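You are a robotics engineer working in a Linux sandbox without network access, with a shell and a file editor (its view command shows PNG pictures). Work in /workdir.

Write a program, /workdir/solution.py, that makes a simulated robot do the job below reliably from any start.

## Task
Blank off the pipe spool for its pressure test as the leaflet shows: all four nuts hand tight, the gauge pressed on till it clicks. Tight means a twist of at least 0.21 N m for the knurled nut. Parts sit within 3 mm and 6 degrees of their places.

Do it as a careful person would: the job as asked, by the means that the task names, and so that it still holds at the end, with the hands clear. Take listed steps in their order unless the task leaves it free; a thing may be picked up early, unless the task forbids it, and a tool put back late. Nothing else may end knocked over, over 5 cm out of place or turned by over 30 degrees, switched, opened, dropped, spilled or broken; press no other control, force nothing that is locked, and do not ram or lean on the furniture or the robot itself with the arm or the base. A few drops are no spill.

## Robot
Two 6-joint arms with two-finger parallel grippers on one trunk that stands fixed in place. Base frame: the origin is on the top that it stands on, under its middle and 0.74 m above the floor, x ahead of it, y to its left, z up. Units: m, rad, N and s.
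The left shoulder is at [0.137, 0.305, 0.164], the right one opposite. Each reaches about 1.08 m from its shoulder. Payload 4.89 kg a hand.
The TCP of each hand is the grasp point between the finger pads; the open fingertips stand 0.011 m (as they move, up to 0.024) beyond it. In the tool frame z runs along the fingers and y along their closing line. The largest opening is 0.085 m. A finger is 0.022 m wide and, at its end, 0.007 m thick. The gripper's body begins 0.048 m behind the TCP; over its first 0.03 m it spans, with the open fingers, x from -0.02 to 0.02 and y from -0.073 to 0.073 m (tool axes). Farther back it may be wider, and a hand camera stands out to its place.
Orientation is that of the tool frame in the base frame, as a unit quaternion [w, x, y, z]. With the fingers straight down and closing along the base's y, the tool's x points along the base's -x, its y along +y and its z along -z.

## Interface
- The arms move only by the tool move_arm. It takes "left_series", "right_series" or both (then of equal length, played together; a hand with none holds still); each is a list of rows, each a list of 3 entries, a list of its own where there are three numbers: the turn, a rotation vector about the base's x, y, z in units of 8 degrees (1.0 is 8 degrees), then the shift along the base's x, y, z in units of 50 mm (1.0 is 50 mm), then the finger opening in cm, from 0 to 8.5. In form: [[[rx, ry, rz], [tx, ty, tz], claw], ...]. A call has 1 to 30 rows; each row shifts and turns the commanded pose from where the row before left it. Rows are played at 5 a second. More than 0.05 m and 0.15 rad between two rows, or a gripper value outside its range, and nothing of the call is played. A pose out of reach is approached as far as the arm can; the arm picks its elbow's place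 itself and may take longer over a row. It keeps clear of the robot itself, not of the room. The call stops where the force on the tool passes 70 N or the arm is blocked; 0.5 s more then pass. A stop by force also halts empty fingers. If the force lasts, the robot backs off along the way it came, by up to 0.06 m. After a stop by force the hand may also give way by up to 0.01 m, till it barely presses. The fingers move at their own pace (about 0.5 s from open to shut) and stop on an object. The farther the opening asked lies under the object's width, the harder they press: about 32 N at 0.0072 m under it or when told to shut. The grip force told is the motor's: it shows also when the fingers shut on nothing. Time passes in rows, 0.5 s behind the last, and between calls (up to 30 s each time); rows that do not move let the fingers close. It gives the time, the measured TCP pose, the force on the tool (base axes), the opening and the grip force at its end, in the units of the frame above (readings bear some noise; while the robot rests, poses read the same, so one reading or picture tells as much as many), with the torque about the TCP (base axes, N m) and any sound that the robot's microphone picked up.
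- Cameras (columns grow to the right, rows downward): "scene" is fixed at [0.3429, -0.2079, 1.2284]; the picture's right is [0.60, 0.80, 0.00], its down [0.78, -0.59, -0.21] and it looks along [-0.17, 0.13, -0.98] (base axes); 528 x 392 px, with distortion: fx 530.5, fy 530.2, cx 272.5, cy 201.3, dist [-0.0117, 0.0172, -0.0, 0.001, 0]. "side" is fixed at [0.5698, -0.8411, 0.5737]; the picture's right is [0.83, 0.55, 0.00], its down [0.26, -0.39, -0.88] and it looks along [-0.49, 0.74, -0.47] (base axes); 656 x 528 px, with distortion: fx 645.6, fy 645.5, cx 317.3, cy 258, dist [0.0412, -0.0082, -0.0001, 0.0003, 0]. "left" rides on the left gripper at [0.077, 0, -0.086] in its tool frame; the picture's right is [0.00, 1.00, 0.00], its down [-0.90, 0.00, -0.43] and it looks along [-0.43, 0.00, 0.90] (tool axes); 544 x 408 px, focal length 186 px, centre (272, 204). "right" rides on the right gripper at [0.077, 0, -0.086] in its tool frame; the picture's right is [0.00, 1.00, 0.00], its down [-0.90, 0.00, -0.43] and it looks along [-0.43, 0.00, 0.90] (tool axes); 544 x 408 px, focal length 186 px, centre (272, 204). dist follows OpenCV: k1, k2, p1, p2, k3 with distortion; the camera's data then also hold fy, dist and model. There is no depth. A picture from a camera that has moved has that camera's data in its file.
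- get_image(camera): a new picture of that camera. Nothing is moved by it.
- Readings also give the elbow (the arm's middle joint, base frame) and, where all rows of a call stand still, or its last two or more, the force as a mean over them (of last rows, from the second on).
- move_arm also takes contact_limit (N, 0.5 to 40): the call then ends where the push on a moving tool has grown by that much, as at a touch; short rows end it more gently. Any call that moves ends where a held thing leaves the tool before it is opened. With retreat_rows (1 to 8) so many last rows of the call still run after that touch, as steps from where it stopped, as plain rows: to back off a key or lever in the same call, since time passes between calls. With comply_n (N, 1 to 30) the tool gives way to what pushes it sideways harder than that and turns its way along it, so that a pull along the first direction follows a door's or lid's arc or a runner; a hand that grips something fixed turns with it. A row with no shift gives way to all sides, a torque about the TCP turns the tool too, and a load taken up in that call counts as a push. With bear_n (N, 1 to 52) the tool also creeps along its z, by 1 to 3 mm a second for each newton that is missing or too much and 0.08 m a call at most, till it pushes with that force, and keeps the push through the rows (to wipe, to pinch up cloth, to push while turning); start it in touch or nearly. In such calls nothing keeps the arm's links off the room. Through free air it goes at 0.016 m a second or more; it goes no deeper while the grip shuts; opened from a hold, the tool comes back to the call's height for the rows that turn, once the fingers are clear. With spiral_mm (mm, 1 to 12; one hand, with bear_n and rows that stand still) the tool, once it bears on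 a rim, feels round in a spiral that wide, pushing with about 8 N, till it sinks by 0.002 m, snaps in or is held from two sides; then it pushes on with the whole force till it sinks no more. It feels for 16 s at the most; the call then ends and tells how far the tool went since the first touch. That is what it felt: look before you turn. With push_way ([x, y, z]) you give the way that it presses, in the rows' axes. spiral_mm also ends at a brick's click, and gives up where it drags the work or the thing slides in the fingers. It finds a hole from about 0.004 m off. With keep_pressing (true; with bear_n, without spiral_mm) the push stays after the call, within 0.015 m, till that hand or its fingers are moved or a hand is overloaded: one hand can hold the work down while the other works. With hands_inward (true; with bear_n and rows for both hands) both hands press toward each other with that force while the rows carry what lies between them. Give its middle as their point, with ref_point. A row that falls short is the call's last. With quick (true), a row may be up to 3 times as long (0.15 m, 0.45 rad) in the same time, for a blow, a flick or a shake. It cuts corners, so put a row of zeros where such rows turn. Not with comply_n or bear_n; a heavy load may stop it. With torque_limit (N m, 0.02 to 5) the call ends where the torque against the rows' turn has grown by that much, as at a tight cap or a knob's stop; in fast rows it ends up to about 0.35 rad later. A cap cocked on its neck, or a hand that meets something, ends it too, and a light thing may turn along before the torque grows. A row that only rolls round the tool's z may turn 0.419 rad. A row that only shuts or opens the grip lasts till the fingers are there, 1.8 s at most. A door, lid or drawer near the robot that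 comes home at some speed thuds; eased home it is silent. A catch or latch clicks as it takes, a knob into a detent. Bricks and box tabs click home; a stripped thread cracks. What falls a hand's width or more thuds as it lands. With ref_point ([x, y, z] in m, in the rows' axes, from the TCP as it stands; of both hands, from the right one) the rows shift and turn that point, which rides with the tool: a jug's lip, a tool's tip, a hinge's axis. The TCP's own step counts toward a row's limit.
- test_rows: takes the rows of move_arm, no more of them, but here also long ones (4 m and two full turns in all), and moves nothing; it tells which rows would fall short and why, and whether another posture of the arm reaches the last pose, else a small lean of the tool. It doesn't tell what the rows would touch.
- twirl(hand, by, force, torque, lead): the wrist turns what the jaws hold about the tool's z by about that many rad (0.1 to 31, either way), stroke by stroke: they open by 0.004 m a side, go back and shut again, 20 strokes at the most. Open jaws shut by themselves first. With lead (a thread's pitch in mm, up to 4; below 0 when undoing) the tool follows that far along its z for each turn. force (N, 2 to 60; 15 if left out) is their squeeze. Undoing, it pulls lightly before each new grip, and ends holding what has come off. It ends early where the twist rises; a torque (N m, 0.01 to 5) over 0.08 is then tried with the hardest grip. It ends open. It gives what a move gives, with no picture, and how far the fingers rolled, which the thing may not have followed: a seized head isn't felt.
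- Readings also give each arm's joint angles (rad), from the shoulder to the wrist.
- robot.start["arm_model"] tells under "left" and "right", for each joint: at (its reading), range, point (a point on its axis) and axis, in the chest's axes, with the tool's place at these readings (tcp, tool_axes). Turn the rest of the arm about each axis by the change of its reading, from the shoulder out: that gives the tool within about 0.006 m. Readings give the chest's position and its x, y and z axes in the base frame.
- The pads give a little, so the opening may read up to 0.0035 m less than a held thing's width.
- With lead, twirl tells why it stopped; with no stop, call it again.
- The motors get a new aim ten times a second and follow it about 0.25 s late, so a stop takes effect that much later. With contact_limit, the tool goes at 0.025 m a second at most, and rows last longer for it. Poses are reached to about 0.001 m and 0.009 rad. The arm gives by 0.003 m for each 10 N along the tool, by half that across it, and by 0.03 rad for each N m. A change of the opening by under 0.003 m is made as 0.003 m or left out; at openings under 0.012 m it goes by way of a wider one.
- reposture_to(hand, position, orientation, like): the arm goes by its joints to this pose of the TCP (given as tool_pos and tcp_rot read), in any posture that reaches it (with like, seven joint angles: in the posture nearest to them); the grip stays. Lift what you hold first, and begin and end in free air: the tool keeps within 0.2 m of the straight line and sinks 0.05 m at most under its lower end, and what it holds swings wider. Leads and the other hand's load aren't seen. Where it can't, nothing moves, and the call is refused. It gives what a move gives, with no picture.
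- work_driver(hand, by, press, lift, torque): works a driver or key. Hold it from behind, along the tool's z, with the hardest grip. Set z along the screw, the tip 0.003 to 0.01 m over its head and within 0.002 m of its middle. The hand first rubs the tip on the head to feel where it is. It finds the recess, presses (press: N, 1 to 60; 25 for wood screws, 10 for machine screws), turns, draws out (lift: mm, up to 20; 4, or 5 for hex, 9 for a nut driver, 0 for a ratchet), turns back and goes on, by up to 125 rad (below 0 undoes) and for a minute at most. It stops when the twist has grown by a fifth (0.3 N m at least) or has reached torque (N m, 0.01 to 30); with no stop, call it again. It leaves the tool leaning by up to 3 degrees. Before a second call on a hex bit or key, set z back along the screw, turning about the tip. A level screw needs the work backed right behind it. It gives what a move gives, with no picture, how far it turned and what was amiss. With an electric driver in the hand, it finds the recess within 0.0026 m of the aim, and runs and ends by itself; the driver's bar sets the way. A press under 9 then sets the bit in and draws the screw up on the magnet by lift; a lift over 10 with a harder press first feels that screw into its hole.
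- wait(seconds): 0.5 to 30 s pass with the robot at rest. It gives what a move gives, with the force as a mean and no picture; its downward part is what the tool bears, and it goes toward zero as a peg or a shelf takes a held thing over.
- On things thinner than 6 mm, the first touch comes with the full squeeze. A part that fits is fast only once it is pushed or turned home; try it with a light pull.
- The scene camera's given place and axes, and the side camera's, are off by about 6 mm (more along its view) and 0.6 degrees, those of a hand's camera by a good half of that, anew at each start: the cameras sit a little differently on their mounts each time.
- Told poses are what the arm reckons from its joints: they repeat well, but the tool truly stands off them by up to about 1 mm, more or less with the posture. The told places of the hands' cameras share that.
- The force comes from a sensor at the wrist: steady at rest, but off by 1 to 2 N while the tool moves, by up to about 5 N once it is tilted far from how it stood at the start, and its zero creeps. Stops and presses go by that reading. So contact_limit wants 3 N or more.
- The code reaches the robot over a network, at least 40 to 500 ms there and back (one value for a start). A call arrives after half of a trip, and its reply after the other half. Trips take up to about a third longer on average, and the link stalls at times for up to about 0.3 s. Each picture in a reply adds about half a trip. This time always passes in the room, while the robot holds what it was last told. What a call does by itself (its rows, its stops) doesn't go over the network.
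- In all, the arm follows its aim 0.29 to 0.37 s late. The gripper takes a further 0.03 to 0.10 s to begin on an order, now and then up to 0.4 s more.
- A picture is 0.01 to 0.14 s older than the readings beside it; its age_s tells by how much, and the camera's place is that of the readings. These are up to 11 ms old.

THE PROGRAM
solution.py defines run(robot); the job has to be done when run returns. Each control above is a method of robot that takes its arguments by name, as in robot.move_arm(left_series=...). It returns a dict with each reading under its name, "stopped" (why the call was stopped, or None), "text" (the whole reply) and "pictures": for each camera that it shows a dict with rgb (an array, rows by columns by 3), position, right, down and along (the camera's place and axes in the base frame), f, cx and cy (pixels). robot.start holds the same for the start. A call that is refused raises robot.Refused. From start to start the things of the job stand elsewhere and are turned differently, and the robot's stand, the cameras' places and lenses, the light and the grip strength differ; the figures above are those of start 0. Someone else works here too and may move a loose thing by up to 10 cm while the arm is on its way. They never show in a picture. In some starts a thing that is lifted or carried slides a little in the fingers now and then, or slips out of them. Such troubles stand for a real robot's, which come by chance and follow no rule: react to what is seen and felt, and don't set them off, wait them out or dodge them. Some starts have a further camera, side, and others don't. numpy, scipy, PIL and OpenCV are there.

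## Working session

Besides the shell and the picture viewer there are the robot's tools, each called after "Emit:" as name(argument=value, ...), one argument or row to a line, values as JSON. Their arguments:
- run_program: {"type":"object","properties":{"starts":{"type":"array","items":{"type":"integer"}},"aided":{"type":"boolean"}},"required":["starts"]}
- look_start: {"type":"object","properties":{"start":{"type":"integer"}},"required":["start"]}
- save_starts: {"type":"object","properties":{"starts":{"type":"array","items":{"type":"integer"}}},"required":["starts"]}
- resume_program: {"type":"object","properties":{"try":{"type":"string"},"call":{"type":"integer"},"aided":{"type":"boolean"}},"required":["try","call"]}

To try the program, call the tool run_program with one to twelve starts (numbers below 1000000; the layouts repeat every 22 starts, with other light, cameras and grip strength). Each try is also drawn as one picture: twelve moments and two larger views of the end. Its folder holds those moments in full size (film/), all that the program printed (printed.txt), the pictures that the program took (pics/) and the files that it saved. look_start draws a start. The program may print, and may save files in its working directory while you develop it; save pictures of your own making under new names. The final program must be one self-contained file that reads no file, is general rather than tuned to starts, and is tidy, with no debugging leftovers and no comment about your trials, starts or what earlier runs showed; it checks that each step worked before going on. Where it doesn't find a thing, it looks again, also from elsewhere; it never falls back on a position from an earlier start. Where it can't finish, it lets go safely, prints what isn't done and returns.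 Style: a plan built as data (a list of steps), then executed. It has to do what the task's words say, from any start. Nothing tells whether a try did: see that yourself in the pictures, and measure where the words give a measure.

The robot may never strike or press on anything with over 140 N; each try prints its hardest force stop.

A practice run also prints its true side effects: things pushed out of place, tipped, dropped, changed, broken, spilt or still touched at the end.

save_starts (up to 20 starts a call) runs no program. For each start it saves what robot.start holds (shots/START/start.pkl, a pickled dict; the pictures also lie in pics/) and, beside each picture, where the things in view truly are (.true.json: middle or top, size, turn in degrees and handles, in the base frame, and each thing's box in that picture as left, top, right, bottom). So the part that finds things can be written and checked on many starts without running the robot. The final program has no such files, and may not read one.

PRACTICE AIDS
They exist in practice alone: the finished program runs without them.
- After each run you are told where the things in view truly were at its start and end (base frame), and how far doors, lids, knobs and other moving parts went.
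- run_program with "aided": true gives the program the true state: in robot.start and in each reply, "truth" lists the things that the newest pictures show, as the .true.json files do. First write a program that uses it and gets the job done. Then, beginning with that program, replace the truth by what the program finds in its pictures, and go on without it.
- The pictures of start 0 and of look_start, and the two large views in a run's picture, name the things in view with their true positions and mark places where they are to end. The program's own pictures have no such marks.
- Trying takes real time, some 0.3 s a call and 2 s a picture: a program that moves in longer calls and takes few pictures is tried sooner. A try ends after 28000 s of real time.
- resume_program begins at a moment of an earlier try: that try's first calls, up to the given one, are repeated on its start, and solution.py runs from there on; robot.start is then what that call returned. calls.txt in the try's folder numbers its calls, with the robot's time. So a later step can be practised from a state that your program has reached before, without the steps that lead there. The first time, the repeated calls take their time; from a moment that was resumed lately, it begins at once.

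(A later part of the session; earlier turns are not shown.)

Emit:
run_program(
  starts=[0,2,3,4,5,6,7,8,9,10,11,12],
  aided=true,
)

```text
start 0: the program ran to its end; ended at 427 s after 303 calls; force stops 0; side effects: none; picture: runs/020_start0/film.png
truly, at the start (base frame, m): fibre gasket middle [0.035, -0.29, 0.018], turned 90.0 degrees; test cover middle [0.206, -0.312, 0.023], turned 111.0 degrees; thick washer middle [0.177, 0.087, 0.021], turned 90.0 degrees; thick washer middle [0.177, 0.149, 0.021], turned 90.0 degrees; thick washer middle [0.177, 0.211, 0.021], turned 90.0 degrees; thick washer middle [0.177, 0.273, 0.021], turned 90.0 degrees; knurled nut middle [0.124, 0.093, 0.02], turned 81.0 degrees; knurled nut middle [0.102, 0.162, 0.02], turned 101.0 degrees; knurled nut middle [0.061, 0.232, 0.02], turned 86.0 degrees; knurled nut middle [0.124, 0.217, 0.02], turned 63.0 degrees; pressure gauge middle [0.051, 0.15, 0.059], turned 90.0 degrees
truly, at the end (base frame, m): fibre gasket middle [0.219, -0.178, 0.002], turned -177.0 degrees; test cover middle [0.206, -0.312, 0.023], turned 111.0 degrees; thick washer middle [0.177, 0.087, 0.021], turned 90.0 degrees; thick washer middle [0.177, 0.149, 0.021], turned 90.0 degrees; thick washer middle [0.177, 0.211, 0.021], turned 90.0 degrees; thick washer middle [0.177, 0.273, 0.021], turned 90.0 degrees; knurled nut middle [0.124, 0.093, 0.02], turned 81.0 degrees; knurled nut middle [0.102, 0.162, 0.02], turned 101.0 degrees; knurled nut middle [0.061, 0.232, 0.02], turned 86.0 degrees; knurled nut middle [0.124, 0.217, 0.02], turned 63.0 degrees; pressure gauge middle [0.051, 0.15, 0.059], turned 90.0 degrees
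lay the gasket on: the left arm was held up: stopped in row 1 (left hand): the held thing left the tool; the commanded pose is now the measured one
lay the gasket on: the fingers did not get the gasket
lay the gasket on: the fingers did not get the gasket
lay the gasket on: the fingers did not get the gasket
lay the gasket on: the fingers did not get the gasket
lay the gasket on: the fingers did not get the gasket
lay the gasket on: the fingers did not get the gasket
Not done: lay the gasket on; put the cover on; put washer 1 on; put washer 2 on; put washer 3 on; put washer 4 on; put nut 1 on; run nut 1 down; put nut 2 on; run nut 2 down; put nut 3 on; run nut 3 down; put nut 4 on; run nut 4 down; tighten nut 1; tighten nut 2; tighten nut 3; tighten nut 4; see which way the gauge is to face; set the gauge on; press the gauge home

start 2: the program ran to its end; ended at 1181 s after 664 calls; force stops 0; side effects: none; picture: runs/020_start2/film.png
truly, at the start (base frame, m): fibre gasket middle [0.089, -0.286, 0.018], turned 90.0 degrees; test cover middle [0.255, -0.262, 0.023], turned 118.0 degrees; thick washer middle [0.227, 0.087, 0.021], turned 90.0 degrees; thick washer middle [0.227, 0.149, 0.021], turned 90.0 degrees; thick washer middle [0.186, 0.218, 0.011], turned 111.0 degrees; thick washer middle [0.227, 0.273, 0.021], turned 90.0 degrees; knurled nut middle [0.147, 0.102, 0.02], turned 89.0 degrees; knurled nut middle [0.161, 0.165, 0.02], turned 90.0 degrees; knurled nut middle [0.127, 0.223, 0.02], turned 89.0 degrees; knurled nut middle [0.15, 0.271, 0.02], turned 86.0 degrees; pressure gauge middle [0.101, 0.15, 0.059], turned 90.0 degrees
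truly, at the end (base frame, m): fibre gasket middle [0.15, -0.08, 0.082], turned 90.0 degrees; test cover middle [0.15, -0.08, 0.107], turned 90.0 degrees; thick washer middle [0.186, -0.044, 0.098], turned 37.0 degrees; thick washer middle [0.114, -0.115, 0.098], turned -174.0 degrees; thick washer middle [0.114, -0.044, 0.098], turned 59.0 degrees; thick washer middle [0.185, -0.116, 0.098], turned -92.0 degrees; knurled nut middle [0.185, -0.045, 0.113], turned 90.0 degrees; knurled nut middle [0.115, -0.115, 0.113], turned -53.0 degrees; knurled nut middle [0.115, -0.045, 0.113], turned 101.0 degrees; knurled nut middle [0.185, -0.115, 0.113], turned -80.0 degrees; pressure gauge middle [0.15, -0.08, 0.165], turned 91.0 degrees; leaflet middle [-0.192, -0.017, 0.133], turned 83.0 degrees
put nut 4 on: the fingers did not get the nut
Done.

start 3: the program ran to its end; ended at 1182 s after 785 calls; force stops 0; side effects: none; picture: runs/020_start3/film.png
truly, at the start (base frame, m): fibre gasket middle [0.085, -0.29, 0.018], turned 90.0 degrees; test cover middle [0.281, -0.211, 0.023], turned 83.0 degrees; thick washer middle [0.227, 0.087, 0.021], turned 90.0 degrees; thick washer middle [0.205, 0.152, 0.016], turned 90.0 degrees; thick washer middle [0.227, 0.211, 0.021], turned 90.0 degrees; thick washer middle [0.2, 0.27, 0.011], turned 97.0 degrees; knurled nut middle [0.154, 0.095, 0.02], turned 101.0 degrees; knurled nut middle [0.151, 0.163, 0.02], turned 95.0 degrees; knurled nut middle [0.113, 0.255, 0.02], turned 72.0 degrees; knurled nut middle [0.164, 0.221, 0.02], turned 95.0 degrees; pressure gauge middle [0.101, 0.15, 0.059], turned 90.0 degrees
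truly, at the end (base frame, m): fibre gasket middle [0.151, -0.079, 0.082], turned 89.0 degrees; test cover middle [0.149, -0.08, 0.107], turned 90.0 degrees; thick washer middle [0.186, -0.045, 0.098], turned -62.0 degrees; thick washer middle [0.115, -0.115, 0.098], turned -35.0 degrees; thick washer middle [0.114, -0.045, 0.098], turned 2.0 degrees; thick washer middle [0.186, -0.115, 0.098], turned 30.0 degrees; knurled nut middle [0.185, -0.045, 0.113], turned 153.0 degrees; knurled nut middle [0.115, -0.115, 0.113], turned -66.0 degrees; knurled nut middle [0.185, -0.115, 0.113], turned -39.0 degrees; knurled nut middle [0.115, -0.045, 0.113], turned 42.0 degrees; pressure gauge middle [0.149, -0.08, 0.165], turned 90.0 degrees; leaflet middle [-0.194, -0.141, 0.133], turned 79.0 degrees
put the cover on: the cover does not go on
put the cover on: the cover does not go on
put washer 4 on: the hand met something on its way down to the washer
Done.

start 4: the program ran to its end; ended at 1033 s after 641 calls; force stops 0; side effects: none; picture: runs/020_start4/film.png
truly, at the start (base frame, m): fibre gasket middle [0.089, -0.293, 0.018], turned 93.0 degrees; test cover middle [0.238, -0.358, 0.023], turned 82.0 degrees; thick washer middle [0.227, 0.087, 0.021], turned 90.0 degrees; thick washer middle [0.227, 0.149, 0.021], turned 90.0 degrees; thick washer middle [0.197, 0.208, 0.011], turned 98.0 degrees; thick washer middle [0.227, 0.273, 0.021], turned 90.0 degrees; knurled nut middle [0.165, 0.101, 0.02], turned 94.0 degrees; knurled nut middle [0.159, 0.15, 0.02], turned 83.0 degrees; knurled nut middle [0.107, 0.237, 0.02], turned 93.0 degrees; knurled nut middle [0.18, 0.269, 0.02], turned 87.0 degrees; pressure gauge middle [0.101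, 0.15, 0.059], turned 90.0 degrees
truly, at the end (base frame, m): fibre gasket middle [0.151, -0.08, 0.082], turned 93.0 degrees; test cover middle [0.15, -0.08, 0.107], turned 90.0 degrees; thick washer middle [0.185, -0.044, 0.098], turned 31.0 degrees; thick washer middle [0.114, -0.116, 0.098], turned -174.0 degrees; thick washer middle [0.114, -0.044, 0.098], turned 59.0 degrees; thick washer middle [0.185, -0.116, 0.098], turned -128.0 degrees; knurled nut middle [0.185, -0.045, 0.113], turned 167.0 degrees; knurled nut middle [0.115, -0.115, 0.113], turned -57.0 degrees; knurled nut middle [0.115, -0.045, 0.113], turned -19.0 degrees; knurled nut middle [0.185, -0.115, 0.113], turned -147.0 degrees; pressure gauge middle [0.15, -0.08, 0.165], turned 89.0 degrees; leaflet middle [-0.178, -0.061, 0.133], turned 83.0 degrees
put the cover on: the cover does not go on
Done.

start 5: the program ran to its end; ended at 448 s after 387 calls; force stops 0; side effects: none; picture: runs/020_start5/film.png
truly, at the start (base frame, m): fibre gasket middle [0.219, 0.296, 0.018], turned -91.0 degrees; test cover middle [0.024, 0.289, 0.023], turned -95.0 degrees; thick washer middle [0.073, -0.087, 0.021], turned -90.0 degrees; thick washer middle [0.073, -0.149, 0.021], turned -90.0 degrees; thick washer middle [0.073, -0.211, 0.021], turned -90.0 degrees; knurled nut middle [0.132, -0.094, 0.02], turned -88.0 degrees; knurled nut middle [0.153, -0.161, 0.02], turned -85.0 degrees; knurled nut middle [0.147, -0.223, 0.02], turned -78.0 degrees; knurled nut middle [0.133, -0.273, 0.02], turned -90.0 degrees; pressure gauge middle [0.199, -0.15, 0.059], turned -90.0 degrees; leaflet middle [0.419, 0.118, 0.133], turned -87.0 degrees
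truly, at the end (base frame, m): fibre gasket middle [0.149, 0.079, 0.083], turned -90.0 degrees; test cover middle [0.15, 0.081, 0.107], turned -90.0 degrees; thick washer middle [0.185, 0.116, 0.099], turned -7.0 degrees; thick washer middle [0.114, 0.045, 0.099], turned 82.0 degrees; thick washer middle [0.114, 0.116, 0.099], turned -180.0 degrees; thick washer middle [0.0, -0.129, 0.003], turned -118.0 degrees; knurled nut middle [0.132, -0.094, 0.02], turned -88.0 degrees; knurled nut middle [0.153, -0.161, 0.02], turned -85.0 degrees; knurled nut middle [0.147, -0.223, 0.02], turned -78.0 degrees; knurled nut middle [0.133, -0.273, 0.02], turned -90.0 degrees; pressure gauge middle [0.199, -0.15, 0.059], turned -90.0 degrees
put washer 4 on: the washer does not go on
put washer 4 on: there is no room for the hand
put washer 4 on: there is no room for the hand
put washer 4 on: there is no room for the hand
put washer 4 on: there is no room for the hand
put washer 4 on: there is no room for the hand
put washer 4 on: there is no room for the hand
Not done: put washer 4 on; put nut 1 on; run nut 1 down; put nut 2 on; run nut 2 down; put nut 3 on; run nut 3 down; put nut 4 on; run nut 4 down; tighten nut 1; tighten nut 2; tighten nut 3; tighten nut 4; see which way the gauge is to face; set the gauge on; press the gauge home

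start 6: the program ran to its end; ended at 913 s after 576 calls; force stops 0; side effects: none; picture: runs/020_start6/film.png
truly, at the start (base frame, m): fibre gasket middle [0.085, -0.29, 0.018], turned 90.0 degrees; test cover middle [0.273, -0.23, 0.023], turned 92.0 degrees; thick washer middle [0.227, 0.087, 0.021], turned 90.0 degrees; thick washer middle [0.227, 0.149, 0.021], turned 90.0 degrees; thick washer middle [0.227, 0.211, 0.021], turned 90.0 degrees; thick washer middle [0.183, 0.266, 0.011], turned 108.0 degrees; knurled nut middle [0.159, 0.096, 0.02], turned 104.0 degrees; knurled nut middle [0.155, 0.149, 0.02], turned 93.0 degrees; knurled nut middle [0.17, 0.213, 0.02], turned 72.0 degrees; knurled nut middle [0.114, 0.251, 0.02], turned 98.0 degrees; pressure gauge middle [0.101, 0.15, 0.059], turned 90.0 degrees
truly, at the end (base frame, m): fibre gasket middle [0.151, -0.08, 0.082], turned 90.0 degrees; test cover middle [0.15, -0.08, 0.107], turned 90.0 degrees; thick washer middle [0.186, -0.044, 0.098], turned 30.0 degrees; thick washer middle [0.115, -0.116, 0.098], turned -174.0 degrees; thick washer middle [0.115, -0.045, 0.098], turned 14.0 degrees; thick washer middle [0.186, -0.116, 0.098], turned -154.0 degrees; knurled nut middle [0.185, -0.045, 0.113], turned 179.0 degrees; knurled nut middle [0.115, -0.115, 0.113], turned -49.0 degrees; knurled nut middle [0.115, -0.045, 0.113], turned -168.0 degrees; knurled nut middle [0.185, -0.115, 0.113], turned 2.0 degrees; pressure gauge middle [0.15, -0.08, 0.165], turned 90.0 degrees; leaflet middle [-0.216, -0.05, 0.133], turned 86.0 degrees
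Done.

start 7: the program ran to its end; ended at 147 s after 133 calls; force stops 0; side effects: none; picture: runs/020_start7/film.png
truly, at the start (base frame, m): fibre gasket middle [0.035, -0.297, 0.018], turned 93.0 degrees; test cover middle [0.205, -0.217, 0.023], turned 104.0 degrees; thick washer middle [0.177, 0.087, 0.021], turned 90.0 degrees; thick washer middle [0.177, 0.149, 0.021], turned 90.0 degrees; thick washer middle [0.152, 0.211, 0.011], turned 88.0 degrees; thick washer middle [0.177, 0.273, 0.021], turned 90.0 degrees; knurled nut middle [0.106, 0.103, 0.02], turned 91.0 degrees; knurled nut middle [0.127, 0.162, 0.02], turned 79.0 degrees; knurled nut middle [0.057, 0.228, 0.02], turned 90.0 degrees; knurled nut middle [0.129, 0.259, 0.02], turned 88.0 degrees; pressure gauge middle [0.051, 0.15, 0.059], turned 90.0 degrees
truly, at the end (base frame, m): fibre gasket middle [0.035, -0.297, 0.018], turned 93.0 degrees; test cover middle [0.205, -0.217, 0.023], turned 104.0 degrees; thick washer middle [0.177, 0.087, 0.021], turned 90.0 degrees; thick washer middle [0.177, 0.149, 0.021], turned 90.0 degrees; thick washer middle [0.152, 0.211, 0.011], turned 88.0 degrees; thick washer middle [0.177, 0.273, 0.021], turned 90.0 degrees; knurled nut middle [0.106, 0.103, 0.02], turned 91.0 degrees; knurled nut middle [0.127, 0.162, 0.02], turned 79.0 degrees; knurled nut middle [0.057, 0.228, 0.02], turned 90.0 degrees; knurled nut middle [0.129, 0.259, 0.02], turned 88.0 degrees; pressure gauge middle [0.051, 0.15, 0.059], turned 90.0 degrees; leaflet middle [-0.18, -0.051, 0.133], turned 92.0 degrees
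lay the gasket on: there is no room for the hand
lay the gasket on: there is no room for the hand
lay the gasket on: there is no room for the hand
lay the gasket on: there is no room for the hand
lay the gasket on: there is no room for the hand
lay the gasket on: there is no room for the hand
lay the gasket on: there is no room for the hand
Not done: lay the gasket on; put the cover on; put washer 1 on; put washer 2 on; put washer 3 on; put washer 4 on; put nut 1 on; run nut 1 down; put nut 2 on; run nut 2 down; put nut 3 on; run nut 3 down; put nut 4 on; run nut 4 down; tighten nut 1; tighten nut 2; tighten nut 3; tighten nut 4; see which way the gauge is to face; set the gauge on; press the gauge home

start 8: the program ran to its end; ended at 1591 s after 839 calls; force stops 0; side effects: spool nut3 on the floor; picture: runs/020_start8/film.png
truly, at the start (base frame, m): fibre gasket middle [0.215, 0.29, 0.018], turned -90.0 degrees; test cover middle [0.018, 0.237, 0.023], turned -107.0 degrees; thick washer middle [0.073, -0.087, 0.021], turned -90.0 degrees; thick washer middle [0.122, -0.204, 0.011], turned -98.0 degrees; thick washer middle [0.073, -0.211, 0.021], turned -90.0 degrees; thick washer middle [0.073, -0.273, 0.021], turned -90.0 degrees; knurled nut middle [0.144, -0.089, 0.02], turned -94.0 degrees; knurled nut middle [0.152, -0.155, 0.02], turned -78.0 degrees; knurled nut middle [0.19, -0.235, 0.02], turned -106.0 degrees; knurled nut middle [0.123, -0.264, 0.02], turned -94.0 degrees; pressure gauge middle [0.199, -0.15, 0.059], turned -90.0 degrees; leaflet middle [0.451, 0.073, 0.133], turned -109.0 degrees
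truly, at the end (base frame, m): test cover middle [0.15, 0.08, 0.107], turned -90.0 degrees; thick washer middle [0.185, 0.116, 0.098], turned 56.0 degrees; thick washer middle [0.115, 0.045, 0.098], turned -90.0 degrees; thick washer middle [0.115, 0.116, 0.098], turned 174.0 degrees; thick washer middle [0.185, 0.045, 0.099], turned -165.0 degrees; knurled nut middle [0.185, 0.115, 0.113], turned -169.0 degrees; knurled nut middle [0.115, 0.045, 0.113], turned -23.0 degrees; knurled nut middle [0.115, 0.115, 0.113], turned -29.0 degrees; knurled nut middle [0.656, -0.751, -0.728], turned -20.0 degrees; pressure gauge middle [0.199, -0.15, 0.059], turned -90.0 degrees; leaflet middle [0.452, 0.073, 0.133], turned -108.0 degrees
put nut 4 on: the nut is not seen in its place
put nut 4 on: the nut is not seen in its place
put nut 4 on: the nut is not seen in its place
put nut 4 on: the nut is not seen in its place
put nut 4 on: the nut is not seen in its place
put nut 4 on: no loose nut is in view
put nut 4 on: no loose nut is in view
Not done: put nut 4 on; run nut 4 down; tighten nut 1; tighten nut 2; tighten nut 3; tighten nut 4; see which way the gauge is to face; set the gauge on; press the gauge home

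start 9: the program ran to its end; ended at 3397 s after 1135 calls; force stops 0; side effects: spool nut2 on the floor; picture: runs/020_start9/film.png
truly, at the start (base frame, m): fibre gasket middle [0.214, 0.278, 0.018], turned -93.0 degrees; test cover middle [0.036, 0.236, 0.023], turned -62.0 degrees; thick washer middle [0.073, -0.087, 0.021], turned -90.0 degrees; thick washer middle [0.073, -0.149, 0.021], turned -90.0 degrees; thick washer middle [0.073, -0.211, 0.021], turned -90.0 degrees; thick washer middle [0.073, -0.273, 0.021], turned -90.0 degrees; knurled nut middle [0.136, -0.09, 0.02], turned -91.0 degrees; knurled nut middle [0.131, -0.146, 0.02], turned -107.0 degrees; knurled nut middle [0.126, -0.222, 0.02], turned -93.0 degrees; knurled nut middle [0.175, -0.23, 0.02], turned -104.0 degrees; pressure gauge middle [0.199, -0.15, 0.059], turned -90.0 degrees; leaflet middle [0.372, -0.058, 0.133], turned -89.0 degrees
truly, at the end (base frame, m): fibre gasket middle [0.149, 0.079, 0.083], turned -94.0 degrees; test cover middle [0.15, 0.081, 0.107], turned -90.0 degrees; thick washer middle [0.185, 0.115, 0.098], turned -7.0 degrees; thick washer middle [0.114, 0.044, 0.098], turned 95.0 degrees; thick washer middle [0.114, 0.116, 0.098], turned -97.0 degrees; thick washer middle [0.186, 0.044, 0.098], turned 143.0 degrees; knurled nut middle [0.185, 0.115, 0.113], turned -157.0 degrees; knurled nut middle [0.115, 0.045, 0.113], turned -71.0 degrees; knurled nut middle [-0.749, 1.066, -0.725], turned 102.0 degrees; knurled nut middle [0.115, 0.115, 0.113], turned 156.0 degrees; pressure gauge middle [0.199, -0.15, 0.059], turned -90.0 degrees
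put nut 3 on: the nut is not seen in its place
put nut 4 on: no loose nut is in view
put nut 4 on: no loose nut is in view
put nut 4 on: no loose nut is in view
put nut 4 on: no loose nut is in view
put nut 4 on: no loose nut is in view
put nut 4 on: no loose nut is in view
put nut 4 on: no loose nut is in view
Not done: put nut 4 on; run nut 4 down; tighten nut 1; tighten nut 2; tighten nut 3; tighten nut 4; see which way the gauge is to face; set the gauge on; press the gauge home

start 10: the program ran to its end; ended at 1108 s after 726 calls; force stops 0; side effects: none; picture: runs/020_start10/film.png
truly, at the start (base frame, m): fibre gasket middle [0.215, 0.285, 0.018], turned -89.0 degrees; test cover middle [0.039, 0.236, 0.023], turned -79.0 degrees; thick washer middle [0.073, -0.087, 0.021], turned -90.0 degrees; thick washer middle [0.073, -0.149, 0.021], turned -90.0 degrees; thick washer middle [0.108, -0.22, 0.011], turned -99.0 degrees; thick washer middle [0.073, -0.273, 0.021], turned -90.0 degrees; knurled nut middle [0.147, -0.098, 0.02], turned -83.0 degrees; knurled nut middle [0.137, -0.155, 0.02], turned -88.0 degrees; knurled nut middle [0.172, -0.22, 0.02], turned -116.0 degrees; knurled nut middle [0.123, -0.274, 0.02], turned -92.0 degrees; pressure gauge middle [0.199, -0.15, 0.059], turned -90.0 degrees; leaflet middle [0.457, 0.157, 0.133], turned -88.0 degrees
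truly, at the end (base frame, m): fibre gasket middle [0.15, 0.08, 0.082], turned -90.0 degrees; test cover middle [0.15, 0.08, 0.107], turned 90.0 degrees; thick washer middle [0.186, 0.116, 0.098], turned 60.0 degrees; thick washer middle [0.115, 0.044, 0.098], turned -125.0 degrees; thick washer middle [0.115, 0.115, 0.098], turned -108.0 degrees; thick washer middle [0.185, 0.045, 0.098], turned -164.0 degrees; knurled nut middle [0.185, 0.115, 0.113], turned -167.0 degrees; knurled nut middle [0.115, 0.045, 0.113], turned -67.0 degrees; knurled nut middle [0.115, 0.115, 0.113], turned 129.0 degrees; knurled nut middle [0.185, 0.045, 0.113], turned -159.0 degrees; pressure gauge middle [0.15, 0.08, 0.165], turned -90.0 degrees; leaflet middle [0.457, 0.157, 0.133], turned -88.0 degrees
lay the gasket on: the right arm was held up: stopped in row 5 (right hand): the held thing left the tool; the commanded pose is now the measured one
put the cover on: the cover is not where it was
put the cover on: the cover does not go on
put washer 2 on: the left arm was held up: stopped in row 7 (left hand): the held thing left the tool; the commanded pose is now the measured one
Done.

start 11: the program crashed; ended at 258 s after 179 calls; force stops 0; side effects: none; picture: runs/020_start11/film.png
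truly, at the start (base frame, m): fibre gasket middle [0.218, 0.289, 0.018], turned -85.0 degrees; test cover middle [0.051, 0.218, 0.023], turned -81.0 degrees; thick washer middle [0.073, -0.087, 0.021], turned -90.0 degrees; thick washer middle [0.073, -0.149, 0.021], turned -90.0 degrees; thick washer middle [0.073, -0.211, 0.021], turned -90.0 degrees; thick washer middle [0.073, -0.273, 0.021], turned -90.0 degrees; knurled nut middle [0.126, -0.091, 0.02], turned -84.0 degrees; knurled nut middle [0.128, -0.164, 0.02], turned -94.0 degrees; knurled nut middle [0.164, -0.222, 0.02], turned -67.0 degrees; knurled nut middle [0.133, -0.273, 0.02], turned -90.0 degrees; pressure gauge middle [0.199, -0.15, 0.059], turned -90.0 degrees; leaflet middle [0.395, 0.149, 0.133], turned -89.0 degrees
truly, at the end (base frame, m): fibre gasket middle [0.15, 0.079, 0.083], turned -84.0 degrees; test cover middle [0.154, 0.072, 0.137], turned -116.0 degrees; thick washer middle [0.073, -0.087, 0.021], turned -90.0 degrees; thick washer middle [0.073, -0.149, 0.021], turned -90.0 degrees; thick washer middle [0.073, -0.211, 0.021], turned -90.0 degrees; thick washer middle [0.073, -0.273, 0.021], turned -90.0 degrees; knurled nut middle [0.126, -0.091, 0.02], turned -84.0 degrees; knurled nut middle [0.128, -0.164, 0.02], turned -94.0 degrees; knurled nut middle [0.164, -0.222, 0.02], turned -67.0 degrees; knurled nut middle [0.133, -0.273, 0.02], turned -90.0 degrees; pressure gauge middle [0.199, -0.15, 0.059], turned -90.0 degrees; leaflet middle [0.395, 0.149, 0.133], turned -89.0 degrees
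put the cover on: the cover does not go on
get clear: there is no room for the hand
put the cover on: the views of the spool do not agree
get clear: there is no room for the hand
Traceback (most recent call last):
  File "solution.py", line 1383, in run
    if attempt(job, *left[0]):
       ~~~~~~~^^^^^^^^^^^^^^^
  File "solution.py", line 1451, in attempt
    r=_attempt(job,title,act,*d)
  File "solution.py", line 1370, in attempt
    action(job, *details)
    ~~~~~~^^^^^^^^^^^^^^^
  File "solution.py", line 1448, in act
    try: action(*a)
         ~~~~~~^^^^
  File "solution.py", line 1211, in put_on
    if not (self.retrying and self.shows(self.on_spool(part))):
                                         ~~~~~~~~~~~~~^^^^^^
  File "solution.py", line 885, in on_spool
    return thing.carried(self.arm.spool.pos, self.arm.spool.rot)
                         ^^^^^^^^^^^^^^^^^^
AttributeError: 'NoneType' object has no attribute 'pos'

start 12: the program ran to its end; ended at 3233 s after 1062 calls; force stops 0; side effects: spool nut2 on the floor; picture: runs/020_start12/film.png
truly, at the start (base frame, m): fibre gasket middle [0.22, 0.286, 0.018], turned -89.0 degrees; test cover middle [0.016, 0.265, 0.023], turned -125.0 degrees; thick washer middle [0.073, -0.087, 0.021], turned -90.0 degrees; thick washer middle [0.073, -0.149, 0.021], turned -90.0 degrees; thick washer middle [0.073, -0.211, 0.021], turned -90.0 degrees; thick washer middle [0.073, -0.273, 0.021], turned -90.0 degrees; knurled nut middle [0.12, -0.088, 0.02], turned -88.0 degrees; knurled nut middle [0.125, -0.145, 0.02], turned -104.0 degrees; knurled nut middle [0.152, -0.2, 0.02], turned -75.0 degrees; knurled nut middle [0.192, -0.256, 0.02], turned -83.0 degrees; pressure gauge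 middle [0.199, -0.15, 0.059], turned -90.0 degrees; leaflet middle [0.475, 0.161, 0.133], turned -106.0 degrees
truly, at the end (base frame, m): fibre gasket middle [0.15, 0.079, 0.083], turned -86.0 degrees; test cover middle [0.15, 0.081, 0.107], turned -90.0 degrees; thick washer middle [0.185, 0.115, 0.098], turned -23.0 degrees; thick washer middle [0.114, 0.045, 0.098], turned 103.0 degrees; thick washer middle [0.115, 0.116, 0.098], turned 174.0 degrees; thick washer middle [0.186, 0.045, 0.098], turned 135.0 degrees; knurled nut middle [0.185, 0.115, 0.113], turned -142.0 degrees; knurled nut middle [0.115, 0.045, 0.113], turned -23.0 degrees; knurled nut middle [-1.938, 2.658, -0.728], turned 37.0 degrees; knurled nut middle [0.115, 0.115, 0.113], turned -83.0 degrees; pressure gauge middle [0.199, -0.15, 0.059], turned -90.0 degrees; leaflet middle [0.475, 0.161, 0.133], turned -106.0 degrees
put nut 3 on: the nut is not seen in its place
put nut 4 on: no loose nut is in view
put nut 4 on: no loose nut is in view
put nut 4 on: no loose nut is in view
put nut 4 on: no loose nut is in view
put nut 4 on: no loose nut is in view
put nut 4 on: no loose nut is in view
put nut 4 on: no loose nut is in view
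Not done: put nut 4 on; run nut 4 down; tighten nut 1; tighten nut 2; tighten nut 3; tighten nut 4; see which way the gauge is to face; set the gauge on; press the gauge home
```

```bash
cd /workdir && cut -c1-210 runs/020_start0/say.txt | head -50; echo ======; cut -c1-260 runs/020_start7/say.txt | head -20
```

```text
   0/   0 get the arms ready
  25/  14 find the spool
  52/  52   calib [ 2.8585  0.8705 -4.6039 -1.762   9.1972  5.9136] spool(0.1010 -0.0807 0.0810 t0 y-0 s0.40)
  52/  52 lay the gasket on
  62/  79   scan #7 11.9s cover(0.2061 -0.3137 0.0212 t0 y20 s0.29) gasket(0.0352 -0.2907 0.0176 t0 y-0 s0.48) peg(0.0635 0.0232 0.0160 t0 y0 s0.17) peg(-0.1276 -0.1022 0.0160 t0 y0 s0.17) peg(-0.1023 -0.1134 0
  81/ 154   scan #9 0.3s gasket(0.0356 -0.2909 0.0176 t0 y0 s0.54)
  81/ 154   close gasket(0.0356 -0.2909 0.0176 t0 y0 s0.54) err [ 0.6 -0.9 -0.4] true tilt 0 yaw 90.0
  88/ 160   feel 0.0381 False [ 0.0355 -0.2576  0.0385] y0.00 l0 [0.  0.4 1. ]
  90/ 162   grip 0.015 0.0208
  96/ 172   held #10 [ -2.8 -33.4  34.2] tw 4 s0.20 err [-1.5 -2.9 -7.6] true tilt 15 yaw 1.0
  99/ 175   feel 0.1119 True [ 0.1338 -0.0748  0.1361] y-1.56 l-4 [0.2 0.8 1.1]
 100/ 177   held #11 [ -2.9 -33.4  34.2] tw 4 s0.18 err [-1.6 -3.4 -6.3] true tilt 15 yaw 1.0
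 103/ 196   feel 0.1119 True [ 0.134  -0.0748  0.1345] y-1.56 l-4 [-0.6  0.2  0.2]
 104/ 207   held #12 [ -1.8 -33.4  37.9] tw 14 s0.18 err [-1.6 -3.9 -9.5] true tilt 17 yaw 0.0
 108/ 237   feel 0.1144 True [ 0.1343 -0.0687  0.1365] y-1.56 l-14 [ 2.1 -0.9  1.8]
 109/ 239 !! Trouble('the left arm was held up: stopped in row 1 (left hand): the held thing left the tool; the commanded pose is now the measured one') @ ['put_on', 'seat', 'move'] [ 0.1339 -0.0682  0.1619] y-
 109/ 239 get clear
 110/ 240   grip 0.034 0.0343
 111/ 240 lay the gasket on
 115/ 246   shows #14 False gasket(0.1031 -0.0825 0.0833 t0 y-0 s0.12) err [ -6.  -12.7 -17. ] true tilt 25 yaw -7.0
 126/ 328   scan #16 22.6s cover(0.2063 -0.3137 0.0211 t0 y20 s0.30) peg(0.0636 0.0226 0.0160 t0 y-0 s0.20) peg(0.0448 -0.1501 0.0160 t0 y0 s0.17) peg(-0.1264 -0.1023 0.0160 t0 y0 s0.14) peg(0.1541 -0.1510 0.01
 157/ 351   scan #18 1.9s gasket(0.1087 -0.0679 0.0983 t20 y178 s0.28)
 164/ 362   scan #20 1.3s gasket(0.1078 -0.0681 0.1008 t19 y178 s0.37)
 164/ 362   close gasket(0.1078 -0.0681 0.1008 t19 y178 s0.37) err [ 0.8 -0.1  0.8] true tilt 25 yaw -7.0
 170/ 366   feel 0.1213 False [ 0.088  -0.0413  0.1221] y0.64 l-0 [-0.5  0.8  0.5]
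 171/ 367   grip 0.015 0.0197
 184/ 379   feel 0.0159 True [ 0.234  -0.2034  0.0264] y-2.50 l20 [ 0.3 -0.8  1.7]
 185/ 380   grip 0.034 0.0335
 195/ 390   scan #22 0.6s gasket(0.2169 -0.1755 0.0016 t0 y-0 s0.48)
 195/ 390   close gasket(0.2169 -0.1755 0.0016 t0 y-0 s0.48) err [ 1.9 -0.5 -0.4] true tilt 0 yaw -176.0
 200/ 394   feel 0.0255 False [ 0.2169 -0.2092  0.0259] y0.00 l-0 [-0.2  1.8  0.6]
 202/ 396   grip 0.015 0.0149
 202/ 396 !! Trouble('the fingers did not get the gasket') @ ['put_on', 'pick'] [ 0.2172 -0.2095  0.0271] y0.00 l-0
 202/ 396 get clear
 203/ 397   grip 0.0229 0.0227
 204/ 397 lay the gasket on
 209/ 403   shows #24 False gasket(0.1022 -0.0771 0.0821 t0 y-0 s0.00) err [-115.    96.3   81. ] true tilt 0 yaw -176.0
 219/ 425   scan #26 12.1s cover(0.2063 -0.3136 0.0211 t0 y20 s0.31) gasket(0.2169 -0.1787 0.0015 t0 y0 s0.46) peg(0.0631 0.0231 0.0160 t0 y-0 s0.19) peg(0.0446 -0.1502 0.0160 t0 y0 s0.16) peg(-0.1275 -0.1020 0
 236/ 438   scan #28 0.4s gasket(0.2167 -0.1778 0.0016 t0 y-0 s0.41)
 236/ 438   close gasket(0.2167 -0.1778 0.0016 t0 y-0 s0.41) err [ 0.7 -0.8 -0.4] true tilt 0 yaw -176.0
 242/ 442   feel 0.0255 False [ 0.2159 -0.1442  0.0257] y-3.13 l-0 [-0.7  1.3  0.6]
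 243/ 443   grip 0.015 0.0151
 243/ 443 !! Trouble('the fingers did not get the gasket') @ ['put_on', 'pick'] [ 0.2159 -0.1446  0.027 ] y-3.12 l-0
 243/ 443 get clear
 244/ 444   grip 0.0231 0.0232
 246/ 445 lay the gasket on
 250/ 450   shows #30 False gasket(0.1001 -0.0777 0.0827 t0 y-0 s0.00) err [-115.    96.3   81. ] true tilt 0 yaw -176.0
 260/ 491   scan #32 13.6s cover(0.2063 -0.3137 0.0212 t0 y20 s0.30) gasket(0.2172 -0.1786 0.0015 t0 y0 s0.46) peg(0.0633 0.0236 0.0160 t0 y0 s0.21) peg(0.0450 -0.1503 0.0160 t0 y0 s0.15) peg(-0.1276 -0.1021 0.
 280/ 508   scan #34 0.6s gasket(0.2172 -0.1779 0.0015 t0 y-0 s0.48)
 280/ 508   close gasket(0.2172 -0.1779 0.0015 t0 y-0 s0.48) err [ 1.2 -0.9 -0.5] true tilt 0 yaw -176.0
======
   0/   0 get the arms ready
  26/  16 find the spool
  54/  45   calib [ 0.9385  1.9007  6.2698  8.6138  2.7458 -5.8543] spool(0.1003 -0.0801 0.0810 t0 y0 s0.38)
  54/  45 lay the gasket on
  65/  72   scan #7 11.6s gasket(0.0347 -0.2973 0.0175 t0 y-0 s0.50) peg(0.2099 -0.2153 0.0172 t6 y-0 s0.22) peg(0.0257 0.0012 0.0160 t0 y0 s0.16) peg(0.3198 -0.0711 0.0160 t0 y-0 s0.15)
  79/  81 !! Trouble('there is no room for the hand') @ ['put_on', 'pick', 'close_up', 'look_from', 'choose'] [ 0.0331 -0.2471  0.1901] y-3.12 l0
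  79/  81 get clear
  80/  82   grip 0.0685 0.0683
  82/  83 lay the gasket on
  86/ 104   shows #10 False gasket(0.0989 -0.0776 0.0840 t0 y0 s0.00) err [ 65.3 216.9  65. ] true tilt 0 yaw 93.0
  89/ 132 !! Trouble('there is no room for the hand') @ ['put_on', 'pick', 'close_up', 'look_from', 'choose'] [ 0.0332 -0.2475  0.1896] y-3.12 l0
  89/ 132 get clear
  91/ 139   grip 0.0685 0.0683
  92/ 149 lay the gasket on
  96/ 162   shows #13 False gasket(0.0976 -0.0782 0.0817 t0 y0 s0.00) err [ 65.3 216.9  65. ] true tilt 0 yaw 93.0
  99/ 165 !! Trouble('there is no room for the hand') @ ['put_on', 'pick', 'close_up', 'look_from', 'choose'] [ 0.0334 -0.2478  0.1901] y-3.12 l0
  99/ 165 get clear
 101/ 166   grip 0.0685 0.0683
 102/ 167 lay the gasket on
 107/ 173   shows #16 False gasket(0.0971 -0.0783 0.0812 t0 y0 s0.00) err [ 65.3 216.9  65. ] true tilt 0 yaw 93.0
```

```bash
cd /workdir && for s in 3 4 10 11; do echo == $s; sed -n '/put the cover on/,/put washer 1/p' runs/020_start$s/say.txt | cut -c1-190 | grep -v scan | head -48; done
```

```text
== 3
 102/ 206 put the cover on
 155/ 304   calib [ 2.465  -1.9414 -0.8788 -1.7666  0.9714 -2.6562] spool(0.1506 -0.0797 0.0810 t0 y-0 s0.34)
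 292/ 567   close cover(0.2807 -0.2113 0.0210 t0 y45 s0.30) err [-0.3 -0.3  0. ] true tilt 0 yaw 83.0
 300/ 572   feel 0.038 False [ 0.28   -0.2118  0.0385] y-0.79 l-0 [ 0.6 -0.8 -0.3]
 302/ 574   grip 0.0 0.0237
 307/ 579   held #26 [-0.   0.  17.5] tw 0 s0.36 err [-0.5  0.3  0.6] true tilt 1 yaw 127.0
 310/ 581   feel 0.1175 True [ 0.1497 -0.0801  0.1523] y-0.01 l0 [ 0.3  0.1 -1.2]
 311/ 583   held #27 [ 0.1 -0.2 17.4] tw -0 s0.34 err [-0.4 -0.   0.4] true tilt 0 yaw 126.0
 314/ 585   feel 0.1174 True [ 0.1498 -0.0794  0.1522] y-0.01 l0 [ 0.4 -0.8 -3.1]
 314/ 587   held #28 [ 0.1 -0.3 17.3] tw -0 s0.34 err [-0.4  0.5  0.1] true tilt 0 yaw 126.0
 317/ 589   feel 0.1173 True [ 0.1485 -0.0799  0.152 ] y-0.01 l0 [ 0.  -1.4 -3.5]
 318/ 590   held #29 [ 0.1 -0.3 17.1] tw -0 s0.35 err [-0.7  0.  -0. ] true tilt 0 yaw 126.0
 321/ 592   feel 0.1171 True [ 0.1512 -0.0794  0.1522] y-0.01 l-0 [ 0.2 -0.9 -4. ]
 322/ 594   held #30 [ 0.2 -0.1 17.1] tw -0 s0.36 err [-0.7  0.2  0.2] true tilt 0 yaw 126.0
 325/ 596   feel 0.1171 True [ 0.1496 -0.0783  0.1519] y-0.01 l-0 [-0.1 -1.1 -2.8]
 326/ 598   held #31 [ 0.1 -0.3 17. ] tw 0 s0.38 err [-0.5 -0.5  0.1] true tilt 0 yaw 126.0
 328/ 600   feel 0.117 True [ 0.1502 -0.0809  0.1519] y-0.01 l-0 [ 0.2 -0.9 -1.4]
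 329/ 602   held #32 [ 0.  -0.2 17. ] tw 0 s0.38 err [ 0.  -0.2  0.9] true tilt 0 yaw 126.0
 332/ 604   feel 0.117 True [ 0.1468 -0.08    0.152 ] y-0.01 l0 [-0.1 -0.8 -4.5]
 333/ 606   held #33 [ 0.1 -0.  16.9] tw -0 s0.37 err [-0.6 -0.3  0.1] true tilt 0 yaw 126.0
 336/ 608   feel 0.1169 True [ 0.1527 -0.0799  0.1518] y-0.01 l0 [-0.2 -1.  -2.8]
 336/ 608 !! Trouble('the cover does not go on') @ ['put_on', 'seat'] [ 0.1526 -0.0799  0.1621] y-0.01 l0
 336/ 608 get clear
 346/ 618   feel 0.032 True [ 0.2003 -0.3299  0.0382] y-0.50 l0 [-0.5 -1.5 -2.5]
 347/ 619   grip 0.046 0.0459
 349/ 620 put the cover on
 354/ 626   shows #35 False cover(0.1501 -0.0796 0.1036 t0 y-0 s0.01) err [-51.3 250.2  84. ] true tilt 0 yaw 97.0
 359/ 631   close cover(0.2002 -0.3300 0.0210 t0 y29 s0.32) err [-0.8  0.  -0. ] true tilt 0 yaw 97.0
 365/ 635   feel 0.038 False [ 0.2003 -0.3299  0.0381] y-1.06 l0 [ 0.2 -0.9  0. ]
 366/ 636   grip 0.0 0.024
 372/ 642   held #38 [-0.3 -0.  17.1] tw -0 s0.36 err [-0.2  0.1  0.4] true tilt 0 yaw 68.0
 375/ 644   feel 0.1171 True [ 0.1498 -0.0801  0.1515] y-1.57 l-0 [ 0.4  0.2 -1.3]
 376/ 645   held #39 [-0.4  0.1 16.9] tw -0 s0.34 err [-0.5 -0.1  0.5] true tilt 0 yaw 68.0
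 378/ 647   feel 0.1169 True [ 0.1494 -0.0796  0.1514] y-1.57 l-0 [-0.6 -0.3 -1.4]
 379/ 649   held #40 [-0.5  0.1 16.8] tw -0 s0.36 err [-0.5  0.4  0. ] true tilt 0 yaw 68.0
 384/ 652   feel 0.1168 True [ 0.1493 -0.0773  0.1514] y-1.58 l-0 [ 0.8 -1.  -3.3]
 385/ 654   held #41 [-0.4  0.1 16.7] tw -0 s0.35 err [ 0.2 -0.4  0.1] true tilt 0 yaw 68.0
 388/ 656   feel 0.1167 True [ 0.1496 -0.0807  0.1513] y-1.57 l-0 [-0.2 -1.9 -3.2]
 389/ 658   held #42 [-0.4  0.1 16.5] tw -0 s0.36 err [-0.3  0.1  0.2] true tilt 0 yaw 68.0
 391/ 660   feel 0.1165 True [ 0.1514 -0.0792  0.1512] y-1.57 l-0 [-1.5 -1.8 -1.4]
 392/ 662   held #43 [-0.5  0.1 16.4] tw -0 s0.36 err [ 0.3 -0.6 -0.1] true tilt 0 yaw 68.0
 396/ 665   feel 0.1164 True [ 0.148  -0.0794  0.1511] y-1.58 l-0 [-0.2 -1.1 -2.7]
 397/ 667   held #44 [-0.3  0.2 16.2] tw -0 s0.35 err [-0.1 -0.3 -0.3] true tilt 0 yaw 68.0
 400/ 669   feel 0.1162 True [ 0.15   -0.0766  0.1512] y-1.58 l-0 [ 1.2 -1.2 -2.9]
 401/ 671   held #45 [-0.3  0.2 16.1] tw -0 s0.36 err [ 0.1 -0.7  0.7] true tilt 0 yaw 68.0
 404/ 673   feel 0.1161 True [ 0.1492 -0.0829  0.151 ] y-1.58 l-0 [ 0.3 -1.1 -2.7]
 404/ 674 !! Trouble('the cover does not go on') @ ['put_on', 'seat'] [ 0.1492 -0.0826  0.1619] y-1.58 l-0
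 404/ 674 get clear
== 4
 112/ 163 put the cover on
 121/ 232   close cover(0.2375 -0.3572 0.0212 t0 y30 s0.27) err [-0.5  0.8  0.2] true tilt 0 yaw 82.0
 128/ 238   feel 0.0382 False [ 0.237  -0.3572  0.0384] y-1.05 l-0 [-0.1 -0.1  0.4]
 130/ 240   grip 0.0 0.0236
 136/ 251   held #14 [-0.2  0.1 17.3] tw 0 s0.37 err [0.2 1.  0.9] true tilt 0 yaw 52.0
 140/ 254   feel 0.1173 True [ 0.1504 -0.0799  0.1521] y-1.57 l-0 [ 0.2 -0.2 -2.6]
 141/ 257   held #15 [-0.2 -0.1 17.1] tw -0 s0.35 err [ 0.3  1.2 -0.2] true tilt 0 yaw 52.0
 144/ 261   feel 0.1171 True [ 0.1502 -0.0796  0.1518] y-1.57 l-0 [-0.3  0.1 -3. ]
 145/ 263   held #16 [-0.2 -0.1 16.9] tw -0 s0.33 err [0.  0.5 0.1] true tilt 0 yaw 53.0
 148/ 284   feel 0.1169 True [ 0.1503 -0.0777  0.1516] y-1.57 l0 [ 0.6 -0.2 -2.9]
 150/ 300   held #17 [-0.2  0.  16.8] tw -0 s0.35 err [-0.1  1.2  0. ] true tilt 0 yaw 53.0
 153/ 323   feel 0.1168 True [ 0.1502 -0.0813  0.1519] y-1.57 l-0 [ 0.4 -0.7 -4. ]
 154/ 326   held #18 [ 0.  -0.  16.7] tw -0 s0.36 err [-0.1  0.8  0.6] true tilt 0 yaw 53.0
 158/ 330   feel 0.1167 True [ 0.1516 -0.0793  0.1517] y-1.57 l-0 [ 0.5  0.1 -3.4]
 159/ 333   held #19 [-0.1 -0.  16.5] tw -0 s0.37 err [0.4 0.9 1. ] true tilt 0 yaw 53.0
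 162/ 336   feel 0.1165 True [ 0.1486 -0.0797  0.1516] y-1.57 l-0 [-1.   0.3 -1.4]
 163/ 339   held #20 [-0.  -0.1 16.4] tw -0 s0.34 err [0.3 0.5 0.6] true tilt 0 yaw 53.0
 166/ 342   feel 0.1164 True [ 0.1506 -0.0767  0.1515] y-1.57 l-0 [ 0.4  0.1 -2.8]
 167/ 345   held #21 [-0.  -0.1 16.3] tw -0 s0.38 err [0.3 0.8 1.2] true tilt 0 yaw 53.0
 171/ 349   feel 0.1163 True [ 0.15   -0.0835  0.1517] y-1.57 l0 [-0.6  1.3 -0.8]
 172/ 350 !! Trouble('the cover does not go on') @ ['put_on', 'seat'] [ 0.15   -0.0831  0.1623] y-1.57 l0
 172/ 350 get clear
 180/ 362   feel 0.0313 True [ 0.0196 -0.1707  0.0381] y-1.50 l0 [ 0.   0.2 -4. ]
 181/ 363   grip 0.046 0.0459
 183/ 364 put the cover on
 189/ 370   shows #23 False cover(0.1497 -0.0782 0.1024 t0 y0 s0.01) err [131.1  91.4  84. ] true tilt 0 yaw 58.0
 195/ 379   close cover(0.0194 -0.1706 0.0211 t0 y58 s0.46) err [0.4 0.4 0.1] true tilt 0 yaw 58.0
 203/ 385   feel 0.0381 False [ 0.0196 -0.1706  0.0388] y-2.13 l0 [-0.3  0.2  0.2]
 205/ 388   grip 0.0 0.0239
 211/ 396   held #26 [-0.1 -0.  17.5] tw -0 s0.42 err [0.5 0.7 0.5] true tilt 0 yaw 90.0
 216/ 402   feel 0.1175 True [ 0.1504 -0.0793  0.1224] y-1.57 l-0 [ 0.1 -0.3 -3.1]
 217/ 404   grip 0.046 0.0465
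 221/ 408   shows #27 True cover(0.1502 -0.0795 0.1054 t0 y-0 s0.41) err [ 0.1  0.4 -0. ] true tilt 0 yaw 90.0
 221/ 408 put washer 1 on
== 10
 146/ 301 put the cover on
 152/ 315 !! Trouble('the cover is not where it was') @ ['put_on', 'pick', 'close_up'] [0.0389 0.2359 0.0957] y1.76 l-0
 152/ 315 get clear
 156/ 317   grip 0.068 0.068
 157/ 318 put the cover on
 162/ 324   shows #21 False cover(0.1494 0.0795 0.1044 t0 y-0 s0.01) err [ 179.3 -219.1   84. ] true tilt 0 yaw -83.0
 210/ 472   close cover(-0.0298 0.2995 0.0210 t0 y75 s0.30) err [ 0.2  0.5 -0. ] true tilt 0 yaw -83.0
 218/ 480   feel 0.038 False [-0.0302  0.2996  0.0384] y1.31 l-0 [0.3 0.1 0.5]
 219/ 481   grip 0.0 0.024
 225/ 489   held #26 [-1.4  0.6 18.1] tw 19 s0.26 err [-0.3 -0.4  0.8] true tilt 19 yaw -65.0
 225/ 489 !! Trouble('the cover does not go on') @ ['put_on', 'seat'] [0.1494 0.0805 0.168 ] y1.57 l-0
 225/ 489 get clear
 236/ 501   feel 0.0318 True [0.0232 0.1772 0.0388] y4.00 l-19 [-0.5  0.6 -2.3]
 238/ 502   grip 0.046 0.0464
 239/ 503 put the cover on
 245/ 508   shows #28 False cover(0.1512 0.0778 0.1034 t0 y1 s0.00) err [131.3 -92.1  84. ] true tilt 0 yaw 73.0
 251/ 515   close cover(0.0181 0.1719 0.0211 t0 y72 s0.37) err [ 0.1 -0.1  0.1] true tilt 0 yaw 73.0
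 261/ 521   feel 0.0381 False [0.0185 0.1719 0.038 ] y1.26 l-0 [0.1 0.2 0.7]
 262/ 522   grip 0.0 0.024
 267/ 530   held #31 [ 0.6  0.5 22.7] tw 1 s0.48 err [-0.7 -0.2  0.3] true tilt 1 yaw 90.0
 272/ 535   feel 0.1227 True [0.1501 0.0808 0.1281] y1.57 l0 [ 0.1  0.4 -1.3]
 273/ 536   grip 0.046 0.0464
 277/ 540   shows #32 True cover(0.1495 0.0800 0.1047 t0 y-0 s0.41) err [-0.7 -0.1  0. ] true tilt 0 yaw 90.0
 277/ 540 put washer 1 on
== 11
  93/ 133 put the cover on
  97/ 139   close cover(0.0507 0.2183 0.0210 t0 y30 s0.33) err [-0.3  0.3  0. ] true tilt 0 yaw -81.0
 104/ 143   feel 0.038 False [0.0509 0.2183 0.0382] y0.52 l0 [-0.4 -0.8  0.6]
 105/ 145   grip 0.0 0.024
 110/ 152   held #14 [ 0.2 -0.  17. ] tw -0 s0.33 err [-0.6  0.3 -0. ] true tilt 0 yaw -110.0
 112/ 156   feel 0.117 True [0.1498 0.0808 0.1518] y0.00 l-0 [ 0.  -0.8 -2.8]
 113/ 166   held #15 [ 0.4 -0.  16.9] tw -0 s0.35 err [-0.9 -0.5 -0.1] true tilt 0 yaw -110.0
 118/ 212   feel 0.1169 True [0.1498 0.0795 0.1517] y-0.01 l-0 [ 0.  -0.1 -2.3]
 119/ 227   held #16 [ 0.3 -0.1 16.7] tw -0 s0.34 err [-0.3  0.4  0.1] true tilt 0 yaw -111.0
 123/ 231   feel 0.1167 True [0.149  0.0801 0.1515] y-0.01 l-0 [-0.5 -0.1 -2.9]
 124/ 234   held #17 [ 0.3  0.  16.6] tw -0 s0.37 err [-0.4 -0.4  0.3] true tilt 0 yaw -111.0
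 127/ 238   feel 0.1166 True [0.1516 0.0801 0.1516] y-0.01 l-0 [-0.9 -1.5  0.6]
 128/ 240   held #18 [ 0.3  0.1 16.5] tw -0 s0.36 err [-0.8 -0.   0.3] true tilt 0 yaw -111.0
 130/ 243   feel 0.1165 True [0.15   0.0818 0.1513] y-0.00 l0 [ 0.1 -0.4 -2.5]
 131/ 246   held #19 [ 0.2  0.  16.5] tw -0 s0.37 err [-0.4 -0.4  0.2] true tilt 0 yaw -110.0
 135/ 250   feel 0.1165 True [0.1501 0.0791 0.1514] y-0.00 l0 [-0.2  0.  -3.6]
 136/ 252   held #20 [ 0.2  0.1 16.5] tw -0 s0.37 err [-0.5 -0.3  0.2] true tilt 0 yaw -110.0
 139/ 256   feel 0.1165 True [0.1464 0.0796 0.1513] y-0.00 l0 [-0.5  0.3 -2. ]
 140/ 258   held #21 [ 0.3  0.2 16.4] tw -0 s0.36 err [0.1 0.2 0.1] true tilt 0 yaw -110.0
 143/ 273   feel 0.1164 True [0.1537 0.0798 0.1513] y-0.00 l0 [-0.2 -2.2 -0.1]
 144/ 280 !! Trouble('the cover does not go on') @ ['put_on', 'seat'] [0.1536 0.0795 0.1628] y-0.00 l0
 144/ 280 get clear
 145/ 287 !! Trouble('there is no room for the hand') @ ['recover', 'put_aside', 'choose'] [0.1533 0.0793 0.2028] y-0.00 l0
 145/ 287 put the cover on
 150/ 321   shows #23 False cover(0.1507 0.0815 0.1055 t0 y1 s0.01) err [ -4.3   8.  -30. ] true tilt 0 yaw -116.0
 257/ 519   calib [-1.0775  3.4566  0.4065 -2.6935 -2.2423 -4.2995] spool(0.1513 0.0745 0.0810 t0 y1 s0.00)
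 257/ 519 !! Trouble('the views of the spool do not agree') @ ['put_on', 'pick', 'find', 'survey', 'take_up', 'find_spool'] [0.1523 0.0698 0.2297] y1.72 l-0
 257/ 519 get clear
 258/ 520 !! Trouble('there is no room for the hand') @ ['recover', 'put_aside', 'choose'] [0.1521 0.0704 0.2691] y1.72 l-0
 258/ 520 put the cover on
 258/ 520 !! AttributeError("'NoneType' object has no attribute 'pos'") @ ['put_on', 'on_spool'] [0.1521 0.0704 0.2691] y1.72 l-0
```

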